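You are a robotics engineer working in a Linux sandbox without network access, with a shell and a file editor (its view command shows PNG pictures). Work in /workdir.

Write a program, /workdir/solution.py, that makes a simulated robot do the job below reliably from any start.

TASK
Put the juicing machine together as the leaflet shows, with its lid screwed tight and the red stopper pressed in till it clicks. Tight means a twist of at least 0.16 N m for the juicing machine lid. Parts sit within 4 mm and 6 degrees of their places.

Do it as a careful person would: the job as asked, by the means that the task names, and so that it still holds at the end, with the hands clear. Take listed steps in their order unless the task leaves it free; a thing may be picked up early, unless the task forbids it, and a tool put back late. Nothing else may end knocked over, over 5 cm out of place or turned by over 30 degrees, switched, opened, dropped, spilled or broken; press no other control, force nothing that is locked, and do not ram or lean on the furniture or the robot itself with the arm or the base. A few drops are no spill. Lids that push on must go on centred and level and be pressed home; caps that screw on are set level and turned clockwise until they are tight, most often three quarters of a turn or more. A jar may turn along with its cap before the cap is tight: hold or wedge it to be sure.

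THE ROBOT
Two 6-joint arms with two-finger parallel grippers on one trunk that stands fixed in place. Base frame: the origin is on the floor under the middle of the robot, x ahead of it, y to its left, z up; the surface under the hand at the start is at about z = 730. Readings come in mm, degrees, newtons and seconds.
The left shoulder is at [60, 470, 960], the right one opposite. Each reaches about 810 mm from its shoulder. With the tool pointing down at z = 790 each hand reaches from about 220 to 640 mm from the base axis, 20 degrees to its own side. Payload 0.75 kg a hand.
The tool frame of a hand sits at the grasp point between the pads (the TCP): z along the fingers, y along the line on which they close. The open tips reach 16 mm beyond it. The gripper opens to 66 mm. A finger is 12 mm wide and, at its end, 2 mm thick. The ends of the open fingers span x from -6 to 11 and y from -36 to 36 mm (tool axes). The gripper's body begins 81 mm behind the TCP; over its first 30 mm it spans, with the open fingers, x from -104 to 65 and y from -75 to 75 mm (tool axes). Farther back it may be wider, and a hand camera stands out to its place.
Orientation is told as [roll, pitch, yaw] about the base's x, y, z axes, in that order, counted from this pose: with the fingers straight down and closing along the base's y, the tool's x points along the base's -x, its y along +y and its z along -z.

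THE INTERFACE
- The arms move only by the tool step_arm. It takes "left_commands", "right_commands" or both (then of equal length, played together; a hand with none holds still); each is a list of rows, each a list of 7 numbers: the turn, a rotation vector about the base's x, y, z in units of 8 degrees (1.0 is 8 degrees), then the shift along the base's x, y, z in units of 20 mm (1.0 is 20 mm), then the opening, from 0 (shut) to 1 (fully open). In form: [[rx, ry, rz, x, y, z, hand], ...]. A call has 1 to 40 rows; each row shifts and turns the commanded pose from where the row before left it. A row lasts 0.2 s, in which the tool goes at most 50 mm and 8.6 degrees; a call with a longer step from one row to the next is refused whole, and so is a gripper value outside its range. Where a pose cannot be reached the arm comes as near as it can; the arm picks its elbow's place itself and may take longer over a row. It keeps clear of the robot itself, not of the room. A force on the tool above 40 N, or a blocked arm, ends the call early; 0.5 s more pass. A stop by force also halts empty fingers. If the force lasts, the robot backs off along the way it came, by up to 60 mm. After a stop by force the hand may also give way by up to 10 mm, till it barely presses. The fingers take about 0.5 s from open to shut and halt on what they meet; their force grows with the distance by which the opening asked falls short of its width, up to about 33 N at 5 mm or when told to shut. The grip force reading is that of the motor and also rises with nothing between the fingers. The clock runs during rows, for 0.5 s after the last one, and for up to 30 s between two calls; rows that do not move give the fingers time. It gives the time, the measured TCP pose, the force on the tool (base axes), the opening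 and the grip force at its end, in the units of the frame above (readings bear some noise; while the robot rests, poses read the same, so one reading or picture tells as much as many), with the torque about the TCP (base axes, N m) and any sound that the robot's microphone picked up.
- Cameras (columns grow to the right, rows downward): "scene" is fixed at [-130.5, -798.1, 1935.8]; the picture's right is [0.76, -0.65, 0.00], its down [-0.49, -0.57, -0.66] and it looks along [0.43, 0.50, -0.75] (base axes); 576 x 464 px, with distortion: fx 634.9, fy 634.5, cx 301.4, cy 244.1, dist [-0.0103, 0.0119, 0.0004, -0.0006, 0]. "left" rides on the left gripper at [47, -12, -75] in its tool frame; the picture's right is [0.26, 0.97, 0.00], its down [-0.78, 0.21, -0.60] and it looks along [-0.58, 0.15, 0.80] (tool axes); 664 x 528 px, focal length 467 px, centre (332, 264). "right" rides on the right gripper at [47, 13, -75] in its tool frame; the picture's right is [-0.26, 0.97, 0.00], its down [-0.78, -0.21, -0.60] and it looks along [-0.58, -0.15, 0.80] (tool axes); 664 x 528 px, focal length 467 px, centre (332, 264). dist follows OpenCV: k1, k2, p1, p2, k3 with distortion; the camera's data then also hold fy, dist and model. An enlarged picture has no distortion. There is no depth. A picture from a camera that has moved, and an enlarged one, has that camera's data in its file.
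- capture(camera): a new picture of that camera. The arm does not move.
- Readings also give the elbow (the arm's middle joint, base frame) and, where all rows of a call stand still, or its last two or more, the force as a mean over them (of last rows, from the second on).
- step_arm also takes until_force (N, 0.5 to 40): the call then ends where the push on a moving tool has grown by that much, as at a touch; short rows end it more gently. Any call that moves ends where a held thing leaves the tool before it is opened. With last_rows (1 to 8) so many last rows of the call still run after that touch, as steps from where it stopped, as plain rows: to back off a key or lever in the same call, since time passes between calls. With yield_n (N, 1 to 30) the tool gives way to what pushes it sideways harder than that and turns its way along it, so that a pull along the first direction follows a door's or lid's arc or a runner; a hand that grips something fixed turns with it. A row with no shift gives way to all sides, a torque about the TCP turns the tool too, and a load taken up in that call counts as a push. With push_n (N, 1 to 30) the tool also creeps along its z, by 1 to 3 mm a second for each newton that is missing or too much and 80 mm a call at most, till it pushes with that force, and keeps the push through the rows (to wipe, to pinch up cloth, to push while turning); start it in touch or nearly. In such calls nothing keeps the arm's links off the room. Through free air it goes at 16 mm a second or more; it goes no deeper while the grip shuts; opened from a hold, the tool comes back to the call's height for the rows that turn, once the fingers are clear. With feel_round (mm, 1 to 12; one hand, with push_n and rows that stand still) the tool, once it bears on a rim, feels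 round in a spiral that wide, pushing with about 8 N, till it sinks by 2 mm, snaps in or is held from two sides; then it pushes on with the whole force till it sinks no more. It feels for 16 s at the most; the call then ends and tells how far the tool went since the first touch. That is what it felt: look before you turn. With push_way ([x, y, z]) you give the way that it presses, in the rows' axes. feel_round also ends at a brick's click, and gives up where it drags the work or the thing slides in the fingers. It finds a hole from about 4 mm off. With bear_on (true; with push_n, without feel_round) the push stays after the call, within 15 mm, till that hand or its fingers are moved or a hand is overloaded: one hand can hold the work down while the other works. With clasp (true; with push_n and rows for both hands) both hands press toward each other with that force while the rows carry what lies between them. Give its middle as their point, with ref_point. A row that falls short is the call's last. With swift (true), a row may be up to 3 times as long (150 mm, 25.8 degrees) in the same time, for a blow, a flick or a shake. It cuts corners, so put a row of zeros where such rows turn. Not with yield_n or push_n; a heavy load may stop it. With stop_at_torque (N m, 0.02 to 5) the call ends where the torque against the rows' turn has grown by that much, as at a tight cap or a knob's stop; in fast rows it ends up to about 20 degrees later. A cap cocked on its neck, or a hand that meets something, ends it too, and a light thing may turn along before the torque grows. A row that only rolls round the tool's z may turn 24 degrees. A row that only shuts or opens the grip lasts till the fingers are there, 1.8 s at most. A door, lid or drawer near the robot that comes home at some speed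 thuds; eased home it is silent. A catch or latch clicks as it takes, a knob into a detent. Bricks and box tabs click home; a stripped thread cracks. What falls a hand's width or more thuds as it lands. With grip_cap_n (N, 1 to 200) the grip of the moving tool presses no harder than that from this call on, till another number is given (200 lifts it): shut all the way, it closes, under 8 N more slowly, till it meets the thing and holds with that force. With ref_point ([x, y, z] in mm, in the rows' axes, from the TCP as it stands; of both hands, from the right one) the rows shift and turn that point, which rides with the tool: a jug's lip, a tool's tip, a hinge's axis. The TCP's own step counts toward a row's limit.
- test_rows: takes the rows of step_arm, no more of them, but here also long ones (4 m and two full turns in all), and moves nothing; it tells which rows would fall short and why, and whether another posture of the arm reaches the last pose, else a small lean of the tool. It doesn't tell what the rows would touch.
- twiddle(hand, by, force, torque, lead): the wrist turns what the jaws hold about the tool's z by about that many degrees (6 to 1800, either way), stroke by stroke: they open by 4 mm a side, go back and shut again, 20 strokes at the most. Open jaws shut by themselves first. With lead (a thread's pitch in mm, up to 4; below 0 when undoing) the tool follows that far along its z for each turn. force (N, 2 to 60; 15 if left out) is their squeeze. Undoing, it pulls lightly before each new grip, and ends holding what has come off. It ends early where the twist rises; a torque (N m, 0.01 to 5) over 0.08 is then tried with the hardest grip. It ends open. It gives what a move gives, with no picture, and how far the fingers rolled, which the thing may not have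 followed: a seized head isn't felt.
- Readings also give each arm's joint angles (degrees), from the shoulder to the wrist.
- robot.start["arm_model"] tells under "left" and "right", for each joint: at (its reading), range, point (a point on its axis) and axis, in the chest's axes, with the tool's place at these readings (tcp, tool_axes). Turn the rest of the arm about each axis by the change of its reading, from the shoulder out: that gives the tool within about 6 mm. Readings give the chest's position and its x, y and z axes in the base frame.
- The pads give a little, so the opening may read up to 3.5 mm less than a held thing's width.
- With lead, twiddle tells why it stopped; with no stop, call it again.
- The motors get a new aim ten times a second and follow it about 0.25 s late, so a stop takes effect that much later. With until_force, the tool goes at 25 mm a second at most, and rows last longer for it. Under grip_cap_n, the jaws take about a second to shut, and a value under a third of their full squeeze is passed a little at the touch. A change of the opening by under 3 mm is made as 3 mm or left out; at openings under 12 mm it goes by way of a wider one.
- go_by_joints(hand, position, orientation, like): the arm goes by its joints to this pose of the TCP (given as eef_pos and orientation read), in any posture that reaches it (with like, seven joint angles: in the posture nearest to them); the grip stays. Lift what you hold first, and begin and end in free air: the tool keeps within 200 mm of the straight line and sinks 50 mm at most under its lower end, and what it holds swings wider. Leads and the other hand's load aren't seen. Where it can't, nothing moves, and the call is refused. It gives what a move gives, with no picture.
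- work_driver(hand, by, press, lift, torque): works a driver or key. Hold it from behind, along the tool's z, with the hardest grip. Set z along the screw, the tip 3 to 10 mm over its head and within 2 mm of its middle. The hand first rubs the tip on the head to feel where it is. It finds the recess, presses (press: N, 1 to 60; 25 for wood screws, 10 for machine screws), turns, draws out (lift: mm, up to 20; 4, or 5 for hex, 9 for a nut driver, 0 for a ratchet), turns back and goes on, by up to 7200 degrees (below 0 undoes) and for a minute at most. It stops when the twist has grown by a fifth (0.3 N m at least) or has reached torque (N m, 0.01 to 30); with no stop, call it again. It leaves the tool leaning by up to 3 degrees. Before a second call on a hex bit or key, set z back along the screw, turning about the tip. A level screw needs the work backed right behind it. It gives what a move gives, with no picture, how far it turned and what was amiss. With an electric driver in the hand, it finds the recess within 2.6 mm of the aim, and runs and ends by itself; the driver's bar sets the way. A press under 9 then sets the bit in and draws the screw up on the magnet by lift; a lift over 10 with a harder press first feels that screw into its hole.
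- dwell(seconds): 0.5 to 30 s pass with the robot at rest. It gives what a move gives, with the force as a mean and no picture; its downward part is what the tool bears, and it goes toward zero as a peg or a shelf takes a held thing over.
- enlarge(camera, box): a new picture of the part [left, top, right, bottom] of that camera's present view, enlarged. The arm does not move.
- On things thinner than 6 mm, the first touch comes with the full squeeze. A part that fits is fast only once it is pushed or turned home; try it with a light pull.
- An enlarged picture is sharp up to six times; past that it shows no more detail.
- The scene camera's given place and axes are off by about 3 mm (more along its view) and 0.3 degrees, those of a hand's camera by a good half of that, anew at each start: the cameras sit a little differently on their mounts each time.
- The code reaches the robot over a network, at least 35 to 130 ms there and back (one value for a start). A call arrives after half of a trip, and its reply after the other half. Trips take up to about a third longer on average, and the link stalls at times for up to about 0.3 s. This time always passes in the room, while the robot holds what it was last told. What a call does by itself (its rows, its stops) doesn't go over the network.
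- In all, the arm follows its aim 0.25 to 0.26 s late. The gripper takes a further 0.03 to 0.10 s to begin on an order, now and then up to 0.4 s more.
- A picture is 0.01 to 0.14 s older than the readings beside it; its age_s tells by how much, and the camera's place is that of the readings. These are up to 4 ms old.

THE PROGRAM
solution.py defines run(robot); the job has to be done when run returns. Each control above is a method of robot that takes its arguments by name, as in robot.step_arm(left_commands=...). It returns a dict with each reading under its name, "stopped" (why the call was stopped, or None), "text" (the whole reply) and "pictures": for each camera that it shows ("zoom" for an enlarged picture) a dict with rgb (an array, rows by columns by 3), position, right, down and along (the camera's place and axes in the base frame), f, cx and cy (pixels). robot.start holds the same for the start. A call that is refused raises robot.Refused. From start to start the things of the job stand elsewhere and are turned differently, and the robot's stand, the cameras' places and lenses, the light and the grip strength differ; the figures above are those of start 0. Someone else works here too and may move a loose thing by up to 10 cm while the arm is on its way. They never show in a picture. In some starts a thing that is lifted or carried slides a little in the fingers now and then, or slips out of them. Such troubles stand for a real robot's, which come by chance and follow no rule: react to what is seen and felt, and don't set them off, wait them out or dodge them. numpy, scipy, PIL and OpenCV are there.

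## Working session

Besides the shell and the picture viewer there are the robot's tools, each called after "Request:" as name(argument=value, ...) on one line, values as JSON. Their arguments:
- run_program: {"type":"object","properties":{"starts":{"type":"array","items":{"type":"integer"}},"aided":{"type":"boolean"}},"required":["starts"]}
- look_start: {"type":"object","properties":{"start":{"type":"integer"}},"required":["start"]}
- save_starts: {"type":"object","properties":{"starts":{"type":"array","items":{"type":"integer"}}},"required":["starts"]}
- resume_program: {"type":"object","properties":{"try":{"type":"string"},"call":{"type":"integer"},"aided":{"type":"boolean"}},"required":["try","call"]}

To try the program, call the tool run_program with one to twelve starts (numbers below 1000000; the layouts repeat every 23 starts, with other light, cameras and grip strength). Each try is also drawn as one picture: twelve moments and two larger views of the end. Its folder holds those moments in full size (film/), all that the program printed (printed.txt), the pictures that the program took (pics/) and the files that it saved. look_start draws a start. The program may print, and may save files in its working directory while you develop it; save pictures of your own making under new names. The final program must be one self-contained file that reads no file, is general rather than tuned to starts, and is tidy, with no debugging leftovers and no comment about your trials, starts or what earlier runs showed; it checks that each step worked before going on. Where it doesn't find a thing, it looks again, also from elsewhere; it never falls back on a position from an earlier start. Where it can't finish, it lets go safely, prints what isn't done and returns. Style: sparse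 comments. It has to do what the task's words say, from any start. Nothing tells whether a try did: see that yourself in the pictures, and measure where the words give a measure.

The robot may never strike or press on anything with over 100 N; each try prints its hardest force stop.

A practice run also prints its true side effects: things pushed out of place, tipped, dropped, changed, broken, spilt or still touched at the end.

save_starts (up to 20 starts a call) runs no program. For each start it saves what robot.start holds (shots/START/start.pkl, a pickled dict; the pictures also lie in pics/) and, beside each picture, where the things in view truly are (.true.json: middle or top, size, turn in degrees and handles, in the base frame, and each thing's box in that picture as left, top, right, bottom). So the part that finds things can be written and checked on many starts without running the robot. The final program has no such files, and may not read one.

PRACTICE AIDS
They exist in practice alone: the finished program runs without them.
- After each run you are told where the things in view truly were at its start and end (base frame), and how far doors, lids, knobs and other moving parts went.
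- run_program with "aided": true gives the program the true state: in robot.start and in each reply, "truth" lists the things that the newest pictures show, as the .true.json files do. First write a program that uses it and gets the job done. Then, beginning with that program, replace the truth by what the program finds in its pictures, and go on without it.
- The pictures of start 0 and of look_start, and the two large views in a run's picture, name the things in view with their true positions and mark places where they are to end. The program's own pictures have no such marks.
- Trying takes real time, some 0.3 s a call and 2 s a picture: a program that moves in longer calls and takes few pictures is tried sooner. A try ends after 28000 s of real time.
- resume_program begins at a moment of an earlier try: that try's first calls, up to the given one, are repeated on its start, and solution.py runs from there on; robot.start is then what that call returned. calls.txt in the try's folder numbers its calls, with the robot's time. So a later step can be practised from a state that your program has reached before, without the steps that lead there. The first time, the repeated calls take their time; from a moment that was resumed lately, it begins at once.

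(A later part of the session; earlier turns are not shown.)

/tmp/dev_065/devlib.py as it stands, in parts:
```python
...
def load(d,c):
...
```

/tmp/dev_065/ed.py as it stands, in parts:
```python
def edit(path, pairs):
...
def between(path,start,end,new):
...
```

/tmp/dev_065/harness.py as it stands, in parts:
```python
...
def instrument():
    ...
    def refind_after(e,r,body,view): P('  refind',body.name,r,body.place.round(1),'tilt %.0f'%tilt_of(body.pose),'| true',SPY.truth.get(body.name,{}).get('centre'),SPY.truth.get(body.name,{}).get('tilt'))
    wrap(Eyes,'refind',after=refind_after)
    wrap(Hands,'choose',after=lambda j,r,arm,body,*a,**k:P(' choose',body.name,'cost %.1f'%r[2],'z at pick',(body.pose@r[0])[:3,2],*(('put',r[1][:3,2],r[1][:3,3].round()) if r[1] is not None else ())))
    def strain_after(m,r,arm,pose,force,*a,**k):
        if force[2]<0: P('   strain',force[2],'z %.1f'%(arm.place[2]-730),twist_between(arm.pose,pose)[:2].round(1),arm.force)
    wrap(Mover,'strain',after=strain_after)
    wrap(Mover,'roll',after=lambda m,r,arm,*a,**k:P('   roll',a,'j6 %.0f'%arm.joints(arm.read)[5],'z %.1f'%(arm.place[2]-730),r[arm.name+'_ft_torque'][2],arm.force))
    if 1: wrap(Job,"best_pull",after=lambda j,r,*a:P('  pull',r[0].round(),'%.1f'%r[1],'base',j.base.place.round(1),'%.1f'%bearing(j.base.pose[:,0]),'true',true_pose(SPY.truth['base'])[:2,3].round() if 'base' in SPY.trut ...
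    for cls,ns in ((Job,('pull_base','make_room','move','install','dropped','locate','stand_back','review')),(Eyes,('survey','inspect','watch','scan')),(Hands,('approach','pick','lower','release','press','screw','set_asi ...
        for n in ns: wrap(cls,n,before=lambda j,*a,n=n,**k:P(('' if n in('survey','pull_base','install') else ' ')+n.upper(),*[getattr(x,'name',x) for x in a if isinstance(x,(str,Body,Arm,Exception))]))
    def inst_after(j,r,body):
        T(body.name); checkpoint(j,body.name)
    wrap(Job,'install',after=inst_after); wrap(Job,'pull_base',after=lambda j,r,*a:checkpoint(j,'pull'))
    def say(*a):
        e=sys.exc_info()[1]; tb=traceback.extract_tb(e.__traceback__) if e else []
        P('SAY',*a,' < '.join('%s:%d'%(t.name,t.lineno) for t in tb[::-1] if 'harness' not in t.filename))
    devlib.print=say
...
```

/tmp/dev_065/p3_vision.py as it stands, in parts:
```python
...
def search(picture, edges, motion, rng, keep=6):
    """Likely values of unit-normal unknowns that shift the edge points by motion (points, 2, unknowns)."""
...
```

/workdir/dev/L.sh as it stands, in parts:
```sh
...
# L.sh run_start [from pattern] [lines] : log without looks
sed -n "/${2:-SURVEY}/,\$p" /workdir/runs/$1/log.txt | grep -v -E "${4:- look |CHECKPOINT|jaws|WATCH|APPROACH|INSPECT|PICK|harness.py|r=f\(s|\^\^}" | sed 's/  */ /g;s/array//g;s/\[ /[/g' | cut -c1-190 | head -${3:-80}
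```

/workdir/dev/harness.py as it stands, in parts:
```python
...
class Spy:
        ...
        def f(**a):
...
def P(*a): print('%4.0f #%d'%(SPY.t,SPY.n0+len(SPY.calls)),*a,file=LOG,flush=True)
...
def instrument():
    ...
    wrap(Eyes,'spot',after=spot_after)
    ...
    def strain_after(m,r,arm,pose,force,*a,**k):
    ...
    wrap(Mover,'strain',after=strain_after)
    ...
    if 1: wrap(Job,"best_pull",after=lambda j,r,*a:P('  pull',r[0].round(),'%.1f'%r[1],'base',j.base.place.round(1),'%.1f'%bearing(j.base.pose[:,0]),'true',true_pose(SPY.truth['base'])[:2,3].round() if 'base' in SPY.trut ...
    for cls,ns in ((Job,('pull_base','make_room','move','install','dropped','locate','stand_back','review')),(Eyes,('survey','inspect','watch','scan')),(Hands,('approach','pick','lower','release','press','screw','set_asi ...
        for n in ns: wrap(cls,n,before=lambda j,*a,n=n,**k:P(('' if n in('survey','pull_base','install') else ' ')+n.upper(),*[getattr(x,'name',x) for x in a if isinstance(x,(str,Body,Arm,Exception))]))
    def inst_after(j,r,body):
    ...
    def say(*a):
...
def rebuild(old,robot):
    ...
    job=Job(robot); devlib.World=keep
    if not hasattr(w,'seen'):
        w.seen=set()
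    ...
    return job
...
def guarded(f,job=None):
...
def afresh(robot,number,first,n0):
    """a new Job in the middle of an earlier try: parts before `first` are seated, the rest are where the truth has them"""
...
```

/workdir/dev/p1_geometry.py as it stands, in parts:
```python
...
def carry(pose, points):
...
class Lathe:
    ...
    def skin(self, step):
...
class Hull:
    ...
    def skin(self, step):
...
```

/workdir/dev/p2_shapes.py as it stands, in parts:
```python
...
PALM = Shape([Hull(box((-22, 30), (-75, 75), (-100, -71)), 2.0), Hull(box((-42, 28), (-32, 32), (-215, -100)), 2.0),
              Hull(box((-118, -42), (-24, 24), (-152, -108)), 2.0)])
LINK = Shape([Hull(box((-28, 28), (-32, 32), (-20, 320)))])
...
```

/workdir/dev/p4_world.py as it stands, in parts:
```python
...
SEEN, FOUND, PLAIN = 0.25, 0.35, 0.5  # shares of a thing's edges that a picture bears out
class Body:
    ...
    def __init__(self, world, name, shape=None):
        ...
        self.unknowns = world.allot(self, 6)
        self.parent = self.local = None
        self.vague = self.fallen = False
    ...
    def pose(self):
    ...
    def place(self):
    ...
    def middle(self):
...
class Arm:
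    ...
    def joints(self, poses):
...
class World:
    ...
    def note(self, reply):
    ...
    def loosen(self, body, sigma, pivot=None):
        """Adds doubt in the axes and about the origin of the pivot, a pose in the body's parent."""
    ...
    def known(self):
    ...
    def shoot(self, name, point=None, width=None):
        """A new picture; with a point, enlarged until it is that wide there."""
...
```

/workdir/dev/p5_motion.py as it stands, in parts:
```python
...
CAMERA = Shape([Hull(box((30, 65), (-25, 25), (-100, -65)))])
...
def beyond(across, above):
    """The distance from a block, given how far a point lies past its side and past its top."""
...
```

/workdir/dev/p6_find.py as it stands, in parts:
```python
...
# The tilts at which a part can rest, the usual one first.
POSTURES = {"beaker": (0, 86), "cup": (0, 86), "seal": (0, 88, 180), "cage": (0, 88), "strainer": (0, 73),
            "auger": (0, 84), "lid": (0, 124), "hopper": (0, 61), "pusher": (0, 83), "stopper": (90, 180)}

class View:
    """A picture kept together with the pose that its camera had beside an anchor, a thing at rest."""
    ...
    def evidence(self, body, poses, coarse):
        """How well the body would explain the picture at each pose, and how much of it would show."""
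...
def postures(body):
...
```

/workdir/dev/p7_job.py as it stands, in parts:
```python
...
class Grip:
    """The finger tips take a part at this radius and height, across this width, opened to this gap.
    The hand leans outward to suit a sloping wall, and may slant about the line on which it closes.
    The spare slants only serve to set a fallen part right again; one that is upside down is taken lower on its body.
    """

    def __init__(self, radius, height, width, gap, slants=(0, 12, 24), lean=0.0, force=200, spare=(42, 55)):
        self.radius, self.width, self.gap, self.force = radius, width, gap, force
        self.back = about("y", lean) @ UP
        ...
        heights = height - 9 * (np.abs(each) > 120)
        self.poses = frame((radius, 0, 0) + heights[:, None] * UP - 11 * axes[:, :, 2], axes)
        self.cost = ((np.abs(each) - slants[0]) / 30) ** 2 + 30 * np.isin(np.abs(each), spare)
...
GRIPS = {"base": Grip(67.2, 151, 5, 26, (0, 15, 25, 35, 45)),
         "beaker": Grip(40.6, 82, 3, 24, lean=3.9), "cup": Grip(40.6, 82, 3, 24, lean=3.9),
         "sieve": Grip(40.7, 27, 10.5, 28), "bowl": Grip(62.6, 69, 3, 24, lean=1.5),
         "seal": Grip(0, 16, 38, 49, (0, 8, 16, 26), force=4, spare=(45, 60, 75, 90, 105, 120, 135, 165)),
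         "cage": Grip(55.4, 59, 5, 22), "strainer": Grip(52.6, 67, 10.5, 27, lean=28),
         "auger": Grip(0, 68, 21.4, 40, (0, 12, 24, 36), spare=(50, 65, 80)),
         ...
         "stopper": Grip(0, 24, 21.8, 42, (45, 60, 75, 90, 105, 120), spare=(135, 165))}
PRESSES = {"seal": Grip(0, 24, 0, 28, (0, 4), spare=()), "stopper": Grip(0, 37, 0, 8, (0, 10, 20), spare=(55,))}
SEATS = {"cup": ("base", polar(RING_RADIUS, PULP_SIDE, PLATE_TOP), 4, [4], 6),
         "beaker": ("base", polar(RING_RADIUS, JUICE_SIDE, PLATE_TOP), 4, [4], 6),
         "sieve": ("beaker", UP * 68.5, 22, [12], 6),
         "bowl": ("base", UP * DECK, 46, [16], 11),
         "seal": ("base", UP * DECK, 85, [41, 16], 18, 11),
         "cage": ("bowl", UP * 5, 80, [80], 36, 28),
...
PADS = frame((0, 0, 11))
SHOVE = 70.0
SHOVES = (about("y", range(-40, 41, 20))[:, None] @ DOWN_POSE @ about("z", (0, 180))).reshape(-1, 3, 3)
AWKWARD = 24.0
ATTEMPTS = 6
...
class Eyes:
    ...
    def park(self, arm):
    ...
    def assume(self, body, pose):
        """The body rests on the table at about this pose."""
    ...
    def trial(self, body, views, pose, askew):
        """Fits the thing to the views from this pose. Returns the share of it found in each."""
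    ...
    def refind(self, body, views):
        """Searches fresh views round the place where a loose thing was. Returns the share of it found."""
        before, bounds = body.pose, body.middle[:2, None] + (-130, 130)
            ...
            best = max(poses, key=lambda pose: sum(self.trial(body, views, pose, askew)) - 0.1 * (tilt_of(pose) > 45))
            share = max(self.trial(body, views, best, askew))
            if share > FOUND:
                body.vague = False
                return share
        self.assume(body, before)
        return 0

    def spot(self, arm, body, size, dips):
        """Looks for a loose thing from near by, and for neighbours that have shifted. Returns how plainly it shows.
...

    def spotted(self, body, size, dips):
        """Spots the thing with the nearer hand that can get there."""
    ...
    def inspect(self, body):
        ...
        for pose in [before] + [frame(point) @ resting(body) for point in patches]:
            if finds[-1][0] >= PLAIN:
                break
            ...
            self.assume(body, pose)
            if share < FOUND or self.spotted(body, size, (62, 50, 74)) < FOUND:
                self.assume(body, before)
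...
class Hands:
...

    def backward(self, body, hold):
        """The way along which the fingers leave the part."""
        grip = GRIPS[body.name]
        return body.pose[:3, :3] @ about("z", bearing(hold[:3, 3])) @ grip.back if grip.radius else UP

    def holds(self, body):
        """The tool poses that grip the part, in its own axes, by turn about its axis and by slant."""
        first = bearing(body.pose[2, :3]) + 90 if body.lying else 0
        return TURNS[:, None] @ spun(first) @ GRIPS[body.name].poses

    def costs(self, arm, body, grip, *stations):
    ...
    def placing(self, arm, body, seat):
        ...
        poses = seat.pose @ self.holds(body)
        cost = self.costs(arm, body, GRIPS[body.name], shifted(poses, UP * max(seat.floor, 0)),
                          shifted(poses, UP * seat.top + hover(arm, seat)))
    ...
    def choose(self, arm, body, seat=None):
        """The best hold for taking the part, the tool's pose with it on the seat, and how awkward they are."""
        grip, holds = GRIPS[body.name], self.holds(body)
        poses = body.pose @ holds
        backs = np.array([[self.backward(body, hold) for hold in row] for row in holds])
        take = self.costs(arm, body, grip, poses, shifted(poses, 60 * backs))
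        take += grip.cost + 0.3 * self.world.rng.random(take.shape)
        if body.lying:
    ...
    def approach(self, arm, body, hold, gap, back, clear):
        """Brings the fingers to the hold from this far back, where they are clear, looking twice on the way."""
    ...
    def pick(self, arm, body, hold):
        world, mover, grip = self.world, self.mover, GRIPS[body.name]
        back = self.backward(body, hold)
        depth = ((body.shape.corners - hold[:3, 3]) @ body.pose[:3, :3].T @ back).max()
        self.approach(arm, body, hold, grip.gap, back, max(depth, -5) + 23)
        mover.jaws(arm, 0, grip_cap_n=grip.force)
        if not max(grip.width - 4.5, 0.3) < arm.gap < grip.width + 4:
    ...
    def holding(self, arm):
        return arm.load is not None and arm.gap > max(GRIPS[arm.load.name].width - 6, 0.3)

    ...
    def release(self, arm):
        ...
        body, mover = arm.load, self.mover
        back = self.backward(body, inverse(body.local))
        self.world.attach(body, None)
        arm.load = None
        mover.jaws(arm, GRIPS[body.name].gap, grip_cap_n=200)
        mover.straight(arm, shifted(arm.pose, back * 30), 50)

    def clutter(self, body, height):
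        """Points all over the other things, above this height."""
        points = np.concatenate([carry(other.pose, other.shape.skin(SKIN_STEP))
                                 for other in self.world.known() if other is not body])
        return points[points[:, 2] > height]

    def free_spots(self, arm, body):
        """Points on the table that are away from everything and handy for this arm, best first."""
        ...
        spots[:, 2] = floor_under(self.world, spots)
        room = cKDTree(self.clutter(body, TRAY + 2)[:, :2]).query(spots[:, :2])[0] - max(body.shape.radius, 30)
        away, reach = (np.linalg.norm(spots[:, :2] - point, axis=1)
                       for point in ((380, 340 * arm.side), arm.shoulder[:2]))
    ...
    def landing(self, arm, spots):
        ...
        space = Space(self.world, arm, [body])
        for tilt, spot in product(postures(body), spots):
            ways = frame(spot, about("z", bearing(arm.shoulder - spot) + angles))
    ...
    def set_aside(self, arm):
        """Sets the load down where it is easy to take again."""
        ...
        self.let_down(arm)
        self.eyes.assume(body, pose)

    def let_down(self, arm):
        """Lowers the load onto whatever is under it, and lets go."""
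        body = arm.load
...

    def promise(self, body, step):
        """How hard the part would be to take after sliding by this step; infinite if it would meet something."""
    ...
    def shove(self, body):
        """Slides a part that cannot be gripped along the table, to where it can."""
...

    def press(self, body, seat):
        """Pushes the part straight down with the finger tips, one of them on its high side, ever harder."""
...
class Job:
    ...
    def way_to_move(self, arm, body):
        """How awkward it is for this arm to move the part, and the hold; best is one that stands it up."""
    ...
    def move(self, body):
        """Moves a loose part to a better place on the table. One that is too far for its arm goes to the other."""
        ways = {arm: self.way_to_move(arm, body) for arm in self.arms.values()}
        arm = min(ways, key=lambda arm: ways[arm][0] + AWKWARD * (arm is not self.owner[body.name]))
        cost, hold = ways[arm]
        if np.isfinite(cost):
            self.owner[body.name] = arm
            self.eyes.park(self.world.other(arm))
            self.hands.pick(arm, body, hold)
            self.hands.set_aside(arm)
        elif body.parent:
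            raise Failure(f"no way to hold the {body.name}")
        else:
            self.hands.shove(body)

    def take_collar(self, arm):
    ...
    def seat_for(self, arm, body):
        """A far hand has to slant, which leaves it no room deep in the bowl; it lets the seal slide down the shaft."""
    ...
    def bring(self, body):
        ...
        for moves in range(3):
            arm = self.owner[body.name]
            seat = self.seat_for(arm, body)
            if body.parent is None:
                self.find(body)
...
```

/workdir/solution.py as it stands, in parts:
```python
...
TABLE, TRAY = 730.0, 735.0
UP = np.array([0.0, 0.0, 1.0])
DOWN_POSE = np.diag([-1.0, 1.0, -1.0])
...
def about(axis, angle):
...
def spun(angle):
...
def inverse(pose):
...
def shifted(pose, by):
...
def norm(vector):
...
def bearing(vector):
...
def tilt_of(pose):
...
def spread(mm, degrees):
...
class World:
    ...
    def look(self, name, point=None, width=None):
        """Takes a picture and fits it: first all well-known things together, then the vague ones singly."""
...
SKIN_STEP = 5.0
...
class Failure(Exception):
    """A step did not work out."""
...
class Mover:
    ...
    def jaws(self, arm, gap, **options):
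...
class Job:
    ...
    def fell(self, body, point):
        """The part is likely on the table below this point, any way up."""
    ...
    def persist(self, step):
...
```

```bash
cd /workdir; sed -i "s/re.search(r'z \\\\\[ \*(\\\\d+)',l).group(1)/re.findall(r'z \\\\[ *(\\\\d+)',l)[:1]/" dev/D.py; python3 dev/D.py 071 | sed -n '17,200p'
```

```text
  #78 cup z1065 a333: T.55/91 move T.51/0 => ok ['11']
  #184 beaker z900 a151: T.42/5* T.41/5 T.42/5 f.01 f0.02 f.09 f.12 f0.01 f0.02 f.06 T.43/5 => ok ['11']
  #370 sieve z888 a102: T.66/7 => ok ['80']
  #443 bowl z998 a349: T.37/18 T.38/18* T.37/18* => ok ['140']
  #602 seal z1011 a82: f0.09 f.17 f.08 f.45 f0.00 f.09 f0.10 f.50 move f.69 => ok []
  #822 cage z978 a208: f.55 => ok ['5']
  #906 strainer z999 a237: f.43 f.44 f.42 f.43 f.04 f.12 f.14 f.43 => ok ['5']
  #1084 auger z1103 a170: f.06 f.13 f0.05 f.16 f.01 f.11 => LOST auger  [ 5. 168.3] z [-4. 96.] tilt 16 yaw -86 [381.0, 120.0, 776.0]
  #1219 lid z906 a364: T.55/0 => ok ['214']
   T.66/62#1337 hopper z965 a271: T.72/62 => ok ['279']
  #1419 pusher z1013 a183: f.11 f0.04 f.15 f.02 T.40/84 T.42/84 f.02 f0.03 f.10 T.40/84 => ok ['247']
   => LOST stopper true(old) in base [-135. -285.6] z [-2. 24.] tilt 90 yaw -24 [202.0, -320.0, 741.0
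== 071_start4
   move [fingers missed seal] move#128 cup z1035 a227: f0.01 T.55/86 move shove [no way to hold or push cup] T.56/86 move shove [no way to hold or push cup] T.55/86 move shove [no way to hold or push cup] => LOST cup  [-126.1 -195.7] z [-14. 93.] tilt 86 yaw -119 [235.0, -142.0, 769.0]
  #186 beaker z873 a263: T.46/3* T.47/3 T.46/3* T.04/3 f.26 f.17 f.06 f.18 f.14 f.21 f.18 f.24 f.16 T.45/3 => ok ['11']
  #389 sieve z876 a192: T.68/5 [sieve is not where it was] T.69/0 => ok ['80']
  #478 bowl z941 a407: T.55/0 => ok ['140']
  #552 seal z866 a234: T.56/90 move T.76/0 => ok ['140']
  #710 cage z951 a279: T.57/4 => ok ['145']
  #804 strainer z898 a414: T.65/0 => ok ['145']
  #899 auger z1063 a52: T.57/81 [left arm was stopped in row 6 (lef] T.57/81 [left arm was stopped in row 6 (lef] T.54/81 move [left arm was stopped in row 5 (lef] T.57/81 move T.65/0 => ok ['159']
  #1058 lid z994 a294: T.63/0 => ok ['214']
  #1160 hopper z1036 a167: T.17/174 T.12/174 f.21 f.07 f.00 f.18 => LOST hopper  [ 21. 141.] z [-2. 56.] tilt 174 yaw 44 [392.0, 178.0, 757.0]
  #1309 stopper z870 a332: T.70/90 => ok ['152']
== 071_start5
   [base is not where it was]#106 cup z1045 a256: T.66/0 => ok ['11']
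  #179 beaker z888 a167: T.59/4 => ok ['11']
  #254 sieve z862 a238: T.73/5 => ok ['80']
  #328 bowl z1061 a162: T.52/4 => ok ['140']
  #424 seal z1015 a246: T.77/0 => ok ['140']
  #543 cage z1006 a213: T.62/4 => ok ['145']
  #638 strainer z905 a378: T.68/0 => ok ['145']
  #712 auger z918 a228: T.56/8 => ok ['160']
  #791 lid z1045 a190: T.60/6 => ok ['214']
  #892 hopper z908 a289: T.79/6 => ok ['279']
  #976 pusher z971 a206: T.51/84 => ok ['247']
  #1071 stopper z828 a115: T.62/180 move => ok ['152']
== 071_start6
  #80 cup z1024 a173: f.19 T.59/88 => ok ['11']
  #163 beaker z908 a28: f.11 T.55/86 [cannot see beaker on machine] T.69/0 => ok ['11']
  #324 sieve z903 a48: T.69/0 => ok ['80']
  #398 bowl z935 a409: T.53/0 => ok ['140']
   move#509 seal z932 a227: T.73/0 => ok ['140']
  #644 cage z1050 a31: f0.03* f0.01 f.09 f.11 T.51/88 => ok ['145']
  #787 strainer z958 a370: T.61/0 => ok ['145']
  #864 auger z996 a164: T.59/0 => ok ['160']
  #947 lid z966 a331: T.64/0 => ok ['214']
  #1047 hopper z1017 a155: f.16 f.00 T.26/180 f0.03 f.00 f.01 f.00 f.01 f.16 => LOST hopper  [-14.2 192.9] z [ 9. 53.] tilt 180 yaw -8 [361.0, 150.0, 761.0]
  #1225 stopper z837 a342: T.73/90 => ok ['152']
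== 071_start7
  #91 cup z995 a316: T.61/92 move T.53/0 => ok ['11']
   [beaker is not where it was] T.68/0#212 beaker z932 a203: T.65/93 move shove [no way to hold or push beaker] T.67/93 move shove [no way to hold or push beaker] T.67/93 move shove [no way to hold or push beaker] => LOST beaker  [ 24. -141.] z [-18. 109.] tilt 93 yaw 160 [380.0, -99.0, 776.0]
  #256 bowl z1004 a344: T.51/0 => ok ['140']
  #330 seal z1001 a147: T.29/0 T.34/0 T.33/0* f0.06 f.05 f.07 f0.03 f0.08 f0.00 f.05 f0.08 => LOST seal  [ 88.8 -173.6] z [ 5. 24.] tilt 0 yaw -176 [443.0, -135.0, 744.0]
  #492 cage z1005 a204: f.21 f.05 f0.03 => LOST cage  [208.9 -97.2] z [ 0. 62.] tilt 0 yaw 3 [567.0, -65.0, 761.0]
  #658 strainer z907 a402: T.64/0 => ok ['145']
  #738 auger z1029 a120: f0.00 f.19 f0.03 f0.01 f.13 f.14 f.05 f.06 f.15 => LOST auger  [248.6 121.1] z [ 0. 80.] tilt 0 yaw -127 [618.0, 151.0, 770.0]
  #895 lid z873 a395: T.62/0 => ok ['214']
   T.77/62#1002 hopper z943 a247: f0.05 f.21 f0.00 f.05 f.13 => LOST hopper  [225.4 161. ] z [-30. 128.] tilt 71 yaw -50 [597.0, 192.0, 779.0]
  #1146 stopper z829 a324: T.72/90 => ok ['152']
== 071_start8
  #79 cup z959 a424: T.65/0 => ok ['11']
  #150 beaker z871 a233: T.57/0 => ok ['11']
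  #220 sieve z915 a38: f.26 f.05 T.33/169 T.12/169 T.24/169 f0.00 => LOST sieve  [ -56.3 -194. ] z [-3. 51.] tilt 169 yaw 139 [285.0, -233.0, 754.0]
  #358 bowl z1007 a182: f.07 f.10 f.29 => LOST bowl  [191.1 159.8] z [ -4. 105.] tilt 6 yaw -47 [568.0, 93.0, 780.0]
```

```bash
cd /workdir; grep -v -E "jaws|reach" runs/071_start1/log.txt | awk '/not where it was/{p=1} p' | head -16 | cut -c1-200
```

```text
  88 #53 SAY setback: the base is not where it was approach:302 < take_collar:680 < pull_base:687 < place_base:631 < install:824 < next_part:887 < attempt:876
  88 #53  INSPECT base
  94 #55     look left cage:63 auger:63 hoppe:83 left:64 right:36 base?0
  94 #55   refind base 0.59 [661.  13. 823.] tilt 0 shares [0.59] ev [(0.55, 0.98)] n [643] | true [655.0, 17.0, 823.0] 0
  97 #57     look left beake:83 right:49 base:51
 100 #59     look left cage:64 auger:64 hoppe:84 left:69 right:40 base?0
 100 #59   refind base 0.58 [661.  13. 823.] tilt 0 shares [0.58] ev [(0.55, 0.98)] n [620] | true [655.0, 17.0, 823.0] 0
 103 #61     look left beake:98 right:50 base:51
 103 #61 SAY setback: cannot find the base inspect:246 < recover:858 < attempt:876
 103 #61  INSPECT base
 106 #63     look left cage:61 auger:63 hoppe:84 left:66 right:39 base?0
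 106 #63   refind base 0.58 [661.  13. 823.] tilt 0 shares [0.58] ev [(0.54, 0.98)] n [644] | true [655.0, 17.0, 823.0] 0
 109 #65     look left beake:103 right:50 base:51
 111 #67     look left cage:62 auger:71 hoppe:84 left:71 right:41 base?0
 111 #67   refind base 0.60 [661.  13. 823.] tilt 0 shares [0.6] ev [(0.55, 0.98)] n [617] | true [655.0, 17.0, 823.0] 0
 114 #69     look left beake:105 right:51 base:51
```

```bash
cd /workdir; awk '/INJECT auger/{p=1} /TRUTH auger/{p=0} p' runs/071_start4/log.txt | grep -v -E " look |jaws" | head -24 | cut -c1-230; echo; grep -E "SPOT (seal|cage|strainer)|TRUTH (seal|cage|str)" runs/071_start3/log.txt | tail -22 | cut -c1-150 | sed -n '4,12p;20,22p'
```

```text
1226 #899 INJECT auger row 13 hand [ 404.   81. 1063.] aside 52
1226 #899 SAY setback: the left arm was left the tool check:246 < travel:241 < lower:371 < lower:10 < bring:758 < install:827 < next_part:887 < attempt:876
1227 #900  DROPPED left
1227 #900  RELEASE left
1230 #902 INSTALL auger
1230 #902  INSPECT auger
1234 #906   refind auger 0.62 [393. 161. 766.] tilt 81 shares [0.62 0.4 ] ev [(0.51, 1.0), (0.33, 1.0)] n [144, 108] | true [398.0, 165.0, 765.0] 81
1241 #910   SPOT auger 0.57 ev 0.50/1.00 [393. 161. 766.] tilt 81 miss 7 true tilt 81 
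1241 #910  choose auger cost 19.3 z at pick [ 0.81 -0.21 -0.54] put [ 0.31 -0.26 -0.91] [367.  43. 967.]
1241 #910  WATCH right auger
1244 #912  PICK left auger
1244 #912  APPROACH left auger
1249 #915   free auger 1.00 in base [ 13.7 122.2] z 30.7 | true in base [ 16.1 122. ] z [-24.  94.] tilt 81 yaw -19
1254 #917    !! step_arm stopped in row 6 (left hand): the force on the tool passed its limit at 48 N (the readings are from after the stop); the commanded pose is now the measured one []
1254 #917 SAY setback: the left arm was stopped in row 6 (left hand): the force on the tool passed its limit at 48 N (the readings are from after the stop); the commanded pose is now the measured one check:246 < reach:220 < approa
1254 #917 INSTALL auger
1254 #917  INSPECT auger
1260 #921   refind auger 0.65 [393. 162. 766.] tilt 81 shares [0.65 0.41] ev [(0.5, 1.0), (0.32, 1.0)] n [134, 103] | true [398.0, 165.0, 765.0] 81
1267 #925   SPOT auger 0.57 ev 0.50/1.00 [393. 161. 765.] tilt 81 miss 6 true tilt 81 
1267 #925  choose auger cost 19.3 z at pick [ 0.81 -0.21 -0.54] put [ 0.33 -0.23 -0.91] [367.  42. 967.]
1267 #925  WATCH right auger
1267 #926  PICK left auger
1267 #926  APPROACH left auger
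1274 #929   free auger 1.01 in base [ 13.8 122.9] z 30.4 | true in base [ 17.1 124. ] z [-24.  94.] tilt 81 yaw -20

 867 #634   SPOT seal 0.45 ev 0.44/1.00 [ 265. -279.  748.] tilt 92 miss 81 true tilt 85 (old)
 878 #641   SPOT seal -0.00 ev -0.16/1.00 [404.  -1. 759.] tilt 97 miss 283 true tilt 85 (old)
 888 #648   SPOT seal 0.09 ev 0.11/1.00 [303. -92. 762.] tilt 90 miss 149 true tilt 85 (old)
 898 #655   SPOT seal -0.10 ev -0.20/1.00 [ 353. -203.  747.] tilt 90 miss 137 true tilt 85 (old)
 911 #662   SPOT seal 0.50 ev 0.49/1.00 [ 265. -279.  748.] tilt 90 miss 82 true tilt 85 (old)
 966 #695   SPOT seal 0.69 ev 0.67/1.00 [ 408. -346.  744.] tilt 0 miss 232 true tilt 85 (old)
1081 #802   TRUTH seal: true(old) in base [-129.4 -177.7] z [-2. 41.] tilt 85 yaw -65;
1124 #833   SPOT cage 0.55 ev 0.53/1.00 [ 542. -208.  770.] tilt 4 miss 98 true tilt 0 (old)
1176 #887   TRUTH cage: true(old) in base [ 253.9 -221.4] z [ 5. 67.] tilt 0 yaw 5;
1384 #1014   SPOT strainer 0.43 ev 0.44/1.00 [ 604. -278.  784.] tilt 73 miss 190 true tilt 0 (old)
1431 #1065   TRUTH strainer: true(old) in base [ 292.2 -395.8] z [ 5. 79.] tilt 0 yaw 129;
```

```bash
cd /workdir; cat > dev/M.py <<'E'
"""M.py out dir:pattern[:k[:back]] ... : montage of the last look before the k-th log line that matches"""
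import sys,re,cv2,numpy as np
ims=[]
for spec in sys.argv[1:]:
    d,pat,*rest=spec.split(':'); k=int(rest[0]) if rest else 0; back=int(rest[1]) if len(rest)>1 else 1; looks=[]; hits=[]
    for l in open('/workdir/runs/%s/log.txt'%d):
        if ' look ' in l: looks.append(int(l.split()[1][1:]))
        if re.search(pat,l): hits.append(looks[-back])
    ims.append(cv2.resize(cv2.imread('/workdir/runs/%s/o%04d.jpg'%(d,hits[k])),(560,445)))
while len(ims)%3 and len(ims)>3: ims.append(0*ims[0])
cv2.imwrite('/tmp/m.png',np.vstack([np.hstack(ims[i:i+3]) for i in range(0,len(ims),3)]))
E
python3 dev/M.py "071_start2:SPOT lid" "071_start4:SPOT cup:1" "071_start7:SHOVE beaker" "071_start4:SPOT hopper" "071_start8:SPOT sieve:2" "071_start4:SPOT auger" "071_start3:SPOT seal:7" "071_start7:SPOT seal:1" "071_start3:SPOT auger:0:3"
```

```text
(no output)
```

View /tmp/m.png

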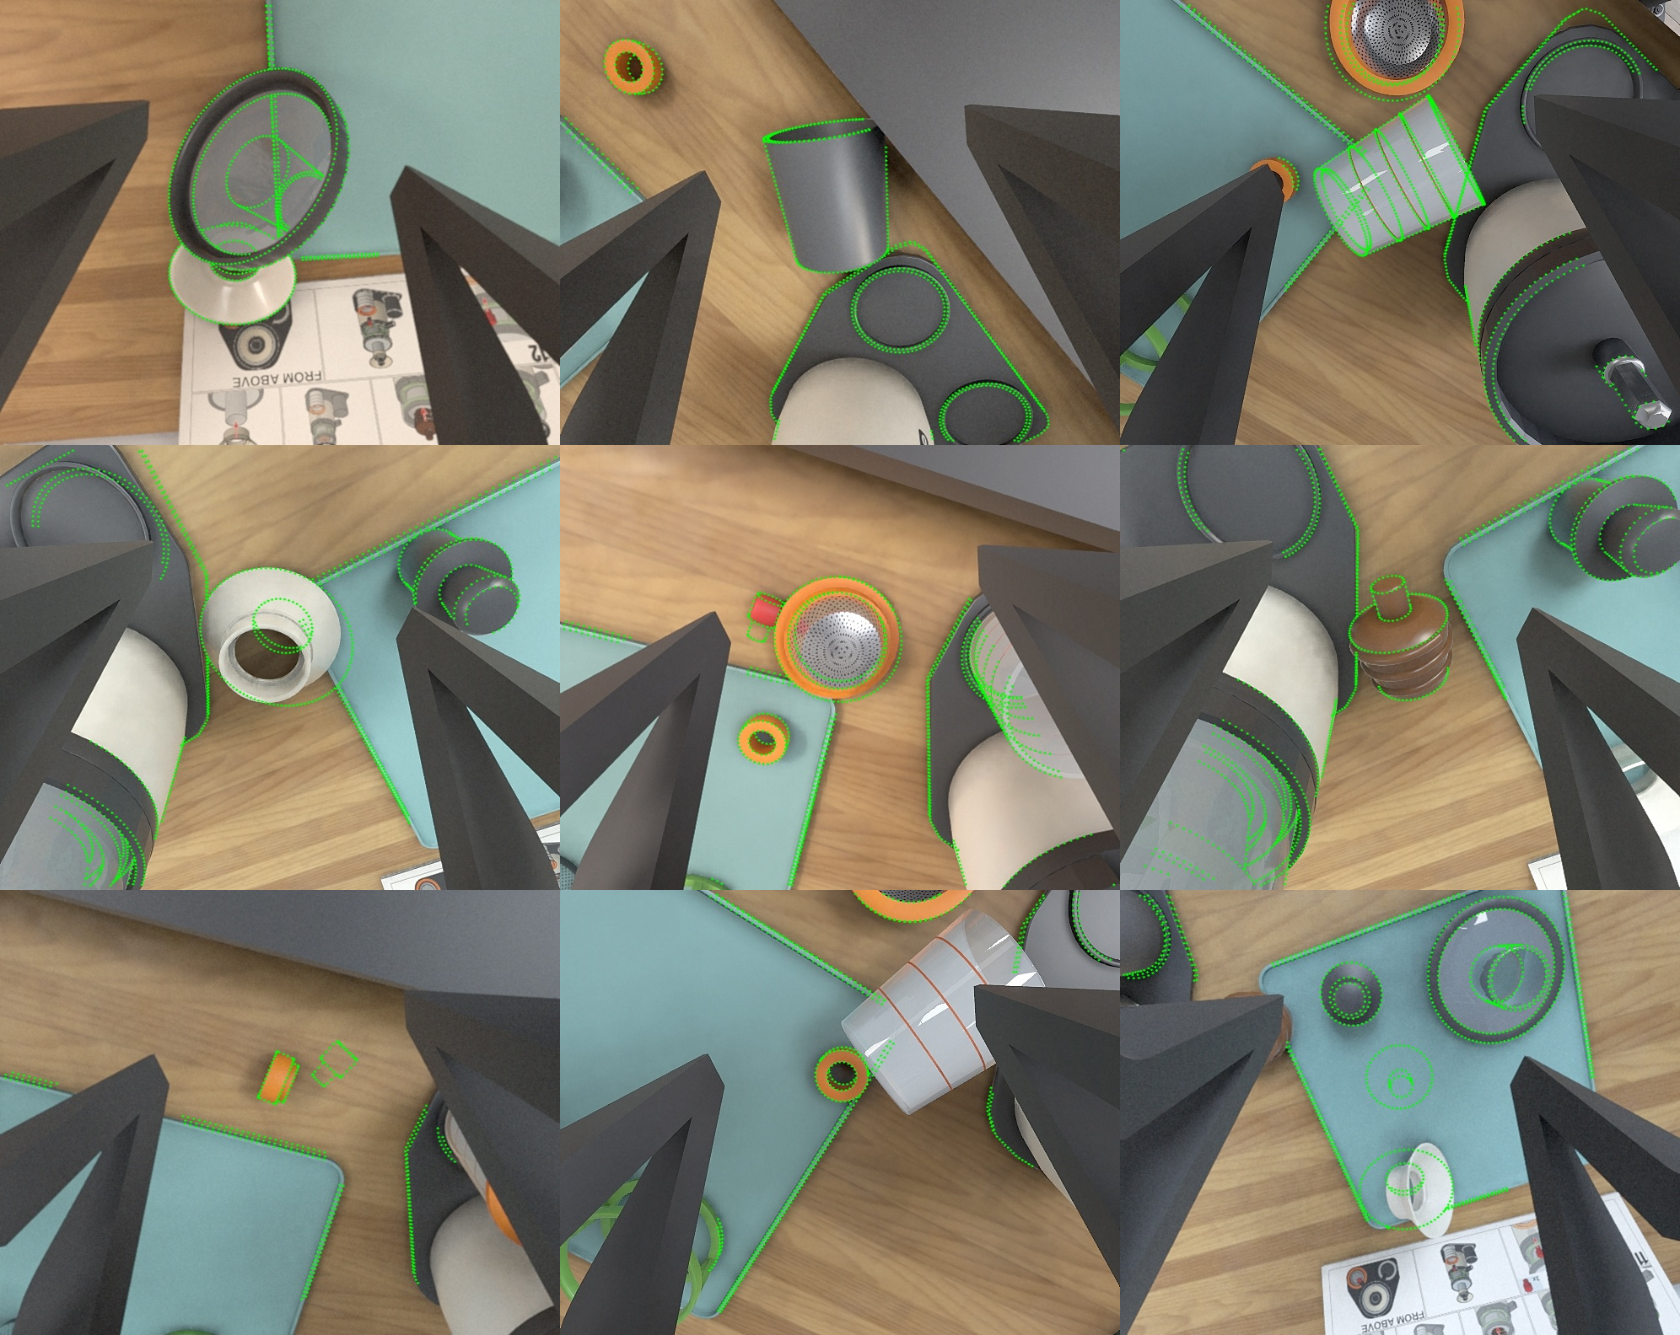

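```bash
cd /workdir; cat > /tmp/t_hit.py <<'E'
import sys; sys.path.insert(0,'/workdir/dev')
from harness import *
calls=pickle.load(open('/workdir/runs/071_start4/calls.pkl','rb'))
n,old=pickle.load(open('/workdir/runs/071_start4/ck_strainer.pkl','rb'))
job=rebuild(old,None); arm=job.arms['left']
for i,(k,a,r) in enumerate(calls):
    if r.get('stopped') and 'force' in r['stopped']:
        for j in (i-1,i):
            rr=calls[j][2]
            if 'left_eef_pos' not in rr: continue
            job.world.note(rr); fr=arm.frames
            print(j+1,'tcp',arm.place.round(),'z',arm.pose[:3,2],'x',arm.pose[:3,0],'F',rr['left_force'],'joints',arm.joints(arm.read).round(),'elbow',rr['left_elbow'],'wrist',fr[4][:3,3].round())
        for name,sh,p in (('palm',PALM,fr[5]),('cam',CAMERA,fr[5]),('link',LINK,fr[3])):
            q=carry(p,sh.skin(8.)); x,y,z=q.T
            print('   ',name,'table %.0f stand %.0f ped %.0f'%((z-730).min(),beyond(x-177,z-837).min(),beyond(np.hypot(x-60,abs(y)-470)-120,z-880).min()))
        print('   rows',np.round(np.sum(a['left_commands'],0)[3:6]*20),len(a['left_commands']))
E
python3 /tmp/t_hit.py; python3 - <<'E'
import cv2,numpy as np,glob
d='/workdir/runs/071_start4/pics/'
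fs=[f for f in sorted(glob.glob(d+'*.png')) if 910<=int(f.split('/')[-1].split('_')[0])<=935]; print([f.split('/')[-1] for f in fs])
E
```

```text
916 tcp [354. 173. 858.] z [ 0.8  -0.21 -0.56] x [-0.55  0.14 -0.83] F [0.2, 0.3, 2.0] joints [ -62.   27.  123.  111.   39. -147.] elbow [125.1, 347.0, 1232.0] wrist [195. 216. 971.]
917 tcp [352. 164. 841.] z [ 0.82 -0.23 -0.53] x [-0.53  0.06 -0.85] F [-3.9, 2.9, 1.8] joints [ -64.   32.  123.  118.   43. -160.] elbow [132.1, 324.1, 1219.0] wrist [189. 211. 946.]
    palm table 117 stand 68 ped 137
    cam table 88 stand 54 ped 193
    link table 181 stand 74 ped 141
   rows [  4.  -8. -33.] 6
930 tcp [355. 170. 858.] z [ 0.8  -0.21 -0.56] x [-0.55  0.14 -0.83] F [0.5, -0.7, 1.5] joints [ -63.   27.  123.  111.   39. -147.] elbow [125.0, 345.0, 1230.9] wrist [195. 213. 971.]
931 tcp [353. 163. 840.] z [ 0.82 -0.24 -0.52] x [-0.53  0.04 -0.85] F [-2.7, 2.4, 2.5] joints [ -64.   33.  123.  119.   44. -162.] elbow [133.0, 321.9, 1217.0] wrist [188. 211. 943.]
    palm table 114 stand 67 ped 136
    cam table 86 stand 54 ped 194
    link table 178 stand 71 ped 140
   rows [  3.  -6. -31.] 6
944 tcp [353. 171. 858.] z [ 0.83 -0.12 -0.55] x [-0.48  0.37 -0.8 ] F [-1.0, 1.1, 4.2] joints [ -65.   29.  120.  101.   44. -127.] elbow [123.0, 334.0, 1227.0] wrist [188. 195. 969.]
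945 tcp [349. 161. 853.] z [ 0.84 -0.15 -0.53] x [-0.47  0.28 -0.83] F [-3.0, 3.2, 2.9] joints [ -67.   31.  120.  105.   46. -137.] elbow [123.0, 324.0, 1221.0] wrist [181. 191. 958.]
    palm table 123 stand 62 ped 156
    cam table 99 stand 51 ped 190
    link table 193 stand 86 ped 163
   rows [  5.  -6. -32.] 6
['910_left.png', '911_zoom.png', '917_right.png', '918_left.png', '919_zoom.png', '922_right.png', '923_left.png', '924_zoom.png', '927_right.png', '928_left.png', '929_zoom.png', '930_right.png', '931_left.png', '932_zoom.png', '933_right.png', '934_left.png', '935_zoom.png']
```

```bash
cd /workdir/dev; python3 - <<'E'
from ed import *
between('p7_job.py','    def promise(self, body, step):','    def press(self, body, seat):','')
edit('p7_job.py',[('''SHOVE = 70.0
SHOVES = (about("y", range(-40, 41, 20))[:, None] @ DOWN_POSE @ about("z", (0, 180))).reshape(-1, 3, 3)
''',''),
('''    def clutter(self, body, height):
        """Points all over the other things, above this height."""
        points = np.concatenate([carry(other.pose, other.shape.skin(SKIN_STEP))
                                 for other in self.world.known() if other is not body])
        return points[points[:, 2] > height]

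''',''),
('''        room = cKDTree(self.clutter(body, TRAY + 2)[:, :2]).query(spots[:, :2])[0] - max(body.shape.radius, 30)
''','''        points = np.concatenate([carry(other.pose, other.shape.skin(SKIN_STEP))
                                 for other in self.world.known() if other is not body])
        room = cKDTree(points[points[:, 2] > TRAY + 2, :2]).query(spots[:, :2])[0] - max(body.shape.radius, 30)
'''),
('''    The spare slants only serve to set a fallen part right again; one that is upside down is taken lower on its body.
    """

    def __init__(self, radius, height, width, gap, slants=(0, 12, 24), lean=0.0, force=200, spare=(42, 55)):''',
'''    The spare slants only serve to set a fallen part right again; one that is upside down is taken lower on its body.
    On a part that is wider than the hand, the tips stop short of its middle.
    """

    def __init__(self, radius, height, width, gap, slants=(0, 12, 24), lean=0.0, force=200, spare=(42, 55), short=0):'''),
('heights[:, None] * UP - 11 * axes[:, :, 2], axes)','heights[:, None] * UP - (11 + short) * axes[:, :, 2], axes)'),
('''PRESSES = {''','''# Second grips, for a fallen part that the usual one cannot get at, and tilts from which such a part drops onto a better side.
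RESCUES = {"cup": Grip(0, 42, 63, 66, (90, 72), spare=(108,), short=26),
           "beaker": Grip(0, 42, 63, 66, (90, 72), spare=(108,), short=26),
           "sieve": Grip(0, 3, 58, 66, (50,), lean=180, spare=(0, 25)),
           "lid": Grip(68, 5, 4.5, 22, (50,), lean=180, spare=(0, 25)),
           "hopper": Grip(29.5, 6, 3.4, 18, (50,), lean=180, spare=(0, 25))}
TIPPING = {"sieve": (72,), "lid": (25, 50), "hopper": (82,)}
PRESSES = {'''),
('''    def backward(self, body, hold):
        """The way along which the fingers leave the part."""
        grip = GRIPS[body.name]
        return body.pose[:3, :3] @ about("z", bearing(hold[:3, 3])) @ grip.back if grip.radius else UP
''','''    def way_in(self, body, hold):
        """The way back along which the fingers come to the hold, and how far back they are clear of the part."""
        axes = body.pose[:3, :3]
        back = axes @ about("z", bearing(hold[:3, 3])) @ body.grip.back if body.grip.radius else UP
        return back, max(((body.shape.corners - hold[:3, 3]) @ axes.T @ back).max(), -5) + 23
'''),
('spun(first) @ GRIPS[body.name].poses','spun(first) @ body.grip.poses'),
('self.costs(arm, body, GRIPS[body.name], shifted(poses','self.costs(arm, body, body.grip, shifted(poses'),
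('''        grip, holds = GRIPS[body.name], self.holds(body)
        poses = body.pose @ holds
        backs = np.array([[self.backward(body, hold) for hold in row] for row in holds])
        take = self.costs(arm, body, grip, poses, shifted(poses, 60 * backs))
''','''        grip, holds = body.grip, self.holds(body)
        poses = body.pose @ holds
        ways = np.array([[back * (clear + 20) for back, clear in (self.way_in(body, hold) for hold in row)]
                         for row in holds])
        take = self.costs(arm, body, grip, *(shifted(poses, share * ways) for share in np.linspace(0, 1, 4)))
'''),
('''        world, mover, grip = self.world, self.mover, GRIPS[body.name]
        back = self.backward(body, hold)
        depth = ((body.shape.corners - hold[:3, 3]) @ body.pose[:3, :3].T @ back).max()
        self.approach(arm, body, hold, grip.gap, back, max(depth, -5) + 23)
''','''        world, mover, grip = self.world, self.mover, body.grip
        self.approach(arm, body, hold, grip.gap, *self.way_in(body, hold))
'''),
('max(GRIPS[arm.load.name].width - 6, 0.3)','max(arm.load.grip.width - 6, 0.3)'),
('back = self.backward(body, inverse(body.local))','back = self.way_in(body, inverse(body.local))[0]'),
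('mover.jaws(arm, GRIPS[body.name].gap, grip_cap_n=200)','mover.jaws(arm, body.grip.gap, grip_cap_n=200)'),
('for tilt, spot in product(postures(body), spots):','for tilt, spot in product(sorted(postures(body) + TIPPING.get(body.name, ())), spots):'),
('''        self.eyes.assume(body, pose)

    def let_down''','''        self.eyes.assume(body, pose)
        body.fallen = tilt_of(pose) > 1

    def let_down'''),
('''        ways = {arm: self.way_to_move(arm, body) for arm in self.arms.values()}
        arm = min(ways, key=lambda arm: ways[arm][0] + AWKWARD * (arm is not self.owner[body.name]))
        cost, hold = ways[arm]
        if np.isfinite(cost):
            self.owner[body.name] = arm
            self.eyes.park(self.world.other(arm))
            self.hands.pick(arm, body, hold)
            self.hands.set_aside(arm)
        elif body.parent:
            raise Failure(f"no way to hold the {body.name}")
        else:
            self.hands.shove(body)
''','''        for body.grip in [grips[body.name] for grips in (GRIPS, RESCUES) if body.name in grips]:
            ways = {arm: self.way_to_move(arm, body) for arm in self.arms.values()}
            arm = min(ways, key=lambda arm: ways[arm][0] + AWKWARD * (arm is not self.owner[body.name]))
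            cost, hold = ways[arm]
            if np.isfinite(cost):
                break
        else:
            raise Failure(f"no way to hold the {body.name}")
        self.owner[body.name] = arm
        self.eyes.park(self.world.other(arm))
        self.hands.pick(arm, body, hold)
        self.hands.set_aside(arm)
'''),
('''            arm = self.owner[body.name]
            seat = self.seat_for(arm, body)
''','''            arm, body.grip = self.owner[body.name], GRIPS[body.name]
            seat = self.seat_for(arm, body)
'''),
])
between('p7_job.py','    def spot(self, arm, body, size, dips):','    def spotted(self','''    def plainness(self, arm, body, share):
        """Joins the share of a thing's edges found in this hand's last picture with how well its colour fits."""
        view = View(self.world, self.world.picture, self.world.cameras[arm.name])
        score, shown = view.evidence(body, body.pose[None], False)
        return (share + 1.1 * score[0] / (shown[0] + 0.1)) / 2

    def spot(self, arm, body, size, dips):
        """Looks for a loose thing from near by, and for neighbours that have shifted. Returns how plainly it shows.

        A part that turns up in a new place is judged from more sides.
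        """
        world, before, body.vague = self.world, body.pose, True
        found = self.view(arm, body.middle, size, dips, body)
        views = [View(world, world.picture, world.cameras[arm.name])]
        if body.fallen:
            views.append(View(world, world.shoot("scene", body.middle, 340), world.cameras["scene"]))
        if not self.refind(body, views):
            return 0
        for other, share in found.items():
            loose = other.name in SEATS and other is not body and not other.parent
            if loose and share < SEEN / 2 and norm(other.place - body.place) < 160:
                self.refind(other, views)
        if body.name not in SEATS or not body.fallen and norm(body.place - before[:3, 3]) < 20:
            return 1
        signs = []
        for dips in ((42, 30, 54), (78, 66, 54)):
            world.loosen(body, spread(1, 2 * body.fallen))
            with suppress(Blocked):
                share = self.view(arm, body.middle, min(size, 60), dips, body).get(body, 0)
                signs.append(self.plainness(arm, body, share))
        return np.mean(signs or 0)

''')
edit('p7_job.py',[('if finds[-1][0] >= PLAIN:','if finds[-1][0] >= 0.4:'),
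('if share < FOUND or self.spotted(body, size, (62, 50, 74)) < FOUND:','if share < 0.3 or self.spotted(body, size, (62, 50, 74)) < SEEN:'),
('''        """Searches fresh views round the place where a loose thing was. Returns the share of it found."""''','''        """Searches fresh views round the place where a loose thing was. Returns whether it is found."""'''),
('''            share = max(self.trial(body, views, best, askew))
            if share > FOUND:
                body.vague = False
                return share
        self.assume(body, before)
        return 0
''','''            if max(self.trial(body, views, best, askew)) > FOUND:
                body.vague = False
                return True
        self.assume(body, before)
        return False
''')])
edit('p4_world.py',[('self.parent = self.local = None','self.parent = self.local = self.grip = None')])
edit('p6_find.py',[('''POSTURES = {"beaker": (0, 86), "cup": (0, 86), "seal": (0, 88, 180), "cage": (0, 88), "strainer": (0, 73),
            "auger": (0, 84), "lid": (0, 124), "hopper": (0, 61), "pusher": (0, 83), "stopper": (90, 180)}''',
'''POSTURES = {"beaker": (0, 86), "cup": (0, 86), "sieve": (0, 180), "seal": (0, 88, 180), "cage": (0, 88),
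            "strainer": (0, 73), "auger": (0, 84), "lid": (0, 124), "hopper": (0, 61, 180), "pusher": (0, 83),
            "stopper": (90, 180)}''')])
edit('harness.py',[(",'set_aside','shove')",",'set_aside')"),("    if not hasattr(w,'seen'):","    for n,b in w.things.items(): b.grip=getattr(b,'grip',None) or GRIPS.get(n)\n    if not hasattr(w,'seen'):")])
E
cd ..; python3 dev/build.py; grep -n "GRIPS\[" solution.py | cut -c1-140; for s in 2 4 6 7 8; do grep -E "INJECT|CHECKPOINT|LOST" runs/071_start$s/log.txt | awk -v s=$s '{printf "%s %s %s; ",$2,substr($3,1,2),$4} END{print "<-",s}' | grep -o -E "#[0-9]+ CH [a-z]+; #[0-9]+ IN [a-z]+; #[0-9]+ LO [a-z]+|<- .*" | tr '\n' '|'; echo; done
```

```text
1865:        base, grip, other = self.base, GRIPS["base"], self.world.other(arm)
1908:        mover.jaws(arm, GRIPS["base"].gap)
1939:            arm, body.grip = self.owner[body.name], GRIPS[body.name]
#1055 CH auger; #1076 IN lid; #1531 LO lid|<- 2|
#108 CH pull; #128 IN cup; #167 LO cup|#1141 CH lid; #1160 IN hopper; #1290 LO hopper|<- 4|
#1029 CH lid; #1047 IN hopper; #1207 LO hopper|<- 6|
#180 CH cup; #212 IN beaker; #238 LO beaker|#311 CH bowl; #330 IN seal; #474 LO seal|#719 CH strainer; #738 IN auger; #876 LO auger|#975 CH lid; #1002 IN hopper; #1128 LO hopper|<- 7|
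#201 CH beaker; #220 IN sieve; #337 LO sieve|<- 8|
```

```bash
cd /workdir; ls shots | tr '\n' ' '; cat > dev/r3.py <<'E'
"""practice only: resumes just after a drop that is listed in the log of an earlier try"""
import sys; sys.path.insert(0,'/workdir/dev')
from harness import *
import harness,re
def case(robot):
    for d in sorted(glob.glob('/workdir/runs/0[7-9]*_start*'))[::-1]:
        if not os.path.exists(d+'/calls.pkl'): continue
        for l in open(d+'/log.txt'):
            w=l.split()
            if len(w)>3 and w[2]=='INJECT' and abs(float(w[0])-robot.start['time'])<1.5:
                calls=pickle.load(open(d+'/calls.pkl','rb')); n=int(w[1][1:]); r=calls[n-1][2]
                if norm(np.subtract(r['left_eef_pos'],robot.start['left_eef_pos']))+norm(np.subtract(r['right_eef_pos'],robot.start['right_eef_pos']))<6: return int(d.split('start')[1]),w[3],n
def run(robot):
    number,name,call=case(robot); job=afresh(robot,number,name,call)
    class Lost(Exception): pass
    _li=Job.look_into
    def li(j,b):
        try: _li(j,b); P('IN SEAT',b.name)
        except Failure: raise Lost()
    Job.look_into=li
    def go():
        b=job.things[name]; arm=min(job.arms.values(),key=lambda a:a.gap); at=arm.place.copy(); P('INJECTED',name,at)
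        for _ in range(2):
            for n in ('scene','left','right'): job.world.look(n)
        job.fell(b,at); devlib.ATTEMPTS=4
        job.persist(job.next_part)
    guarded(go,job)
E
cp dev/r3.py solution.py; sed -n '126,130p' runs/071_start4/calls.txt | cut -c1-120
```

```text
0 1 10 11 12 13 14 15 16 17 18 19 2 20 205 21 210 22 3 4 5 6 7 8 9 126 189.8 s enlarge
127 194.8 s step_arm
128 196.0 s step_arm
129 197.2 s step_arm
130 198.5 s step_arm
```

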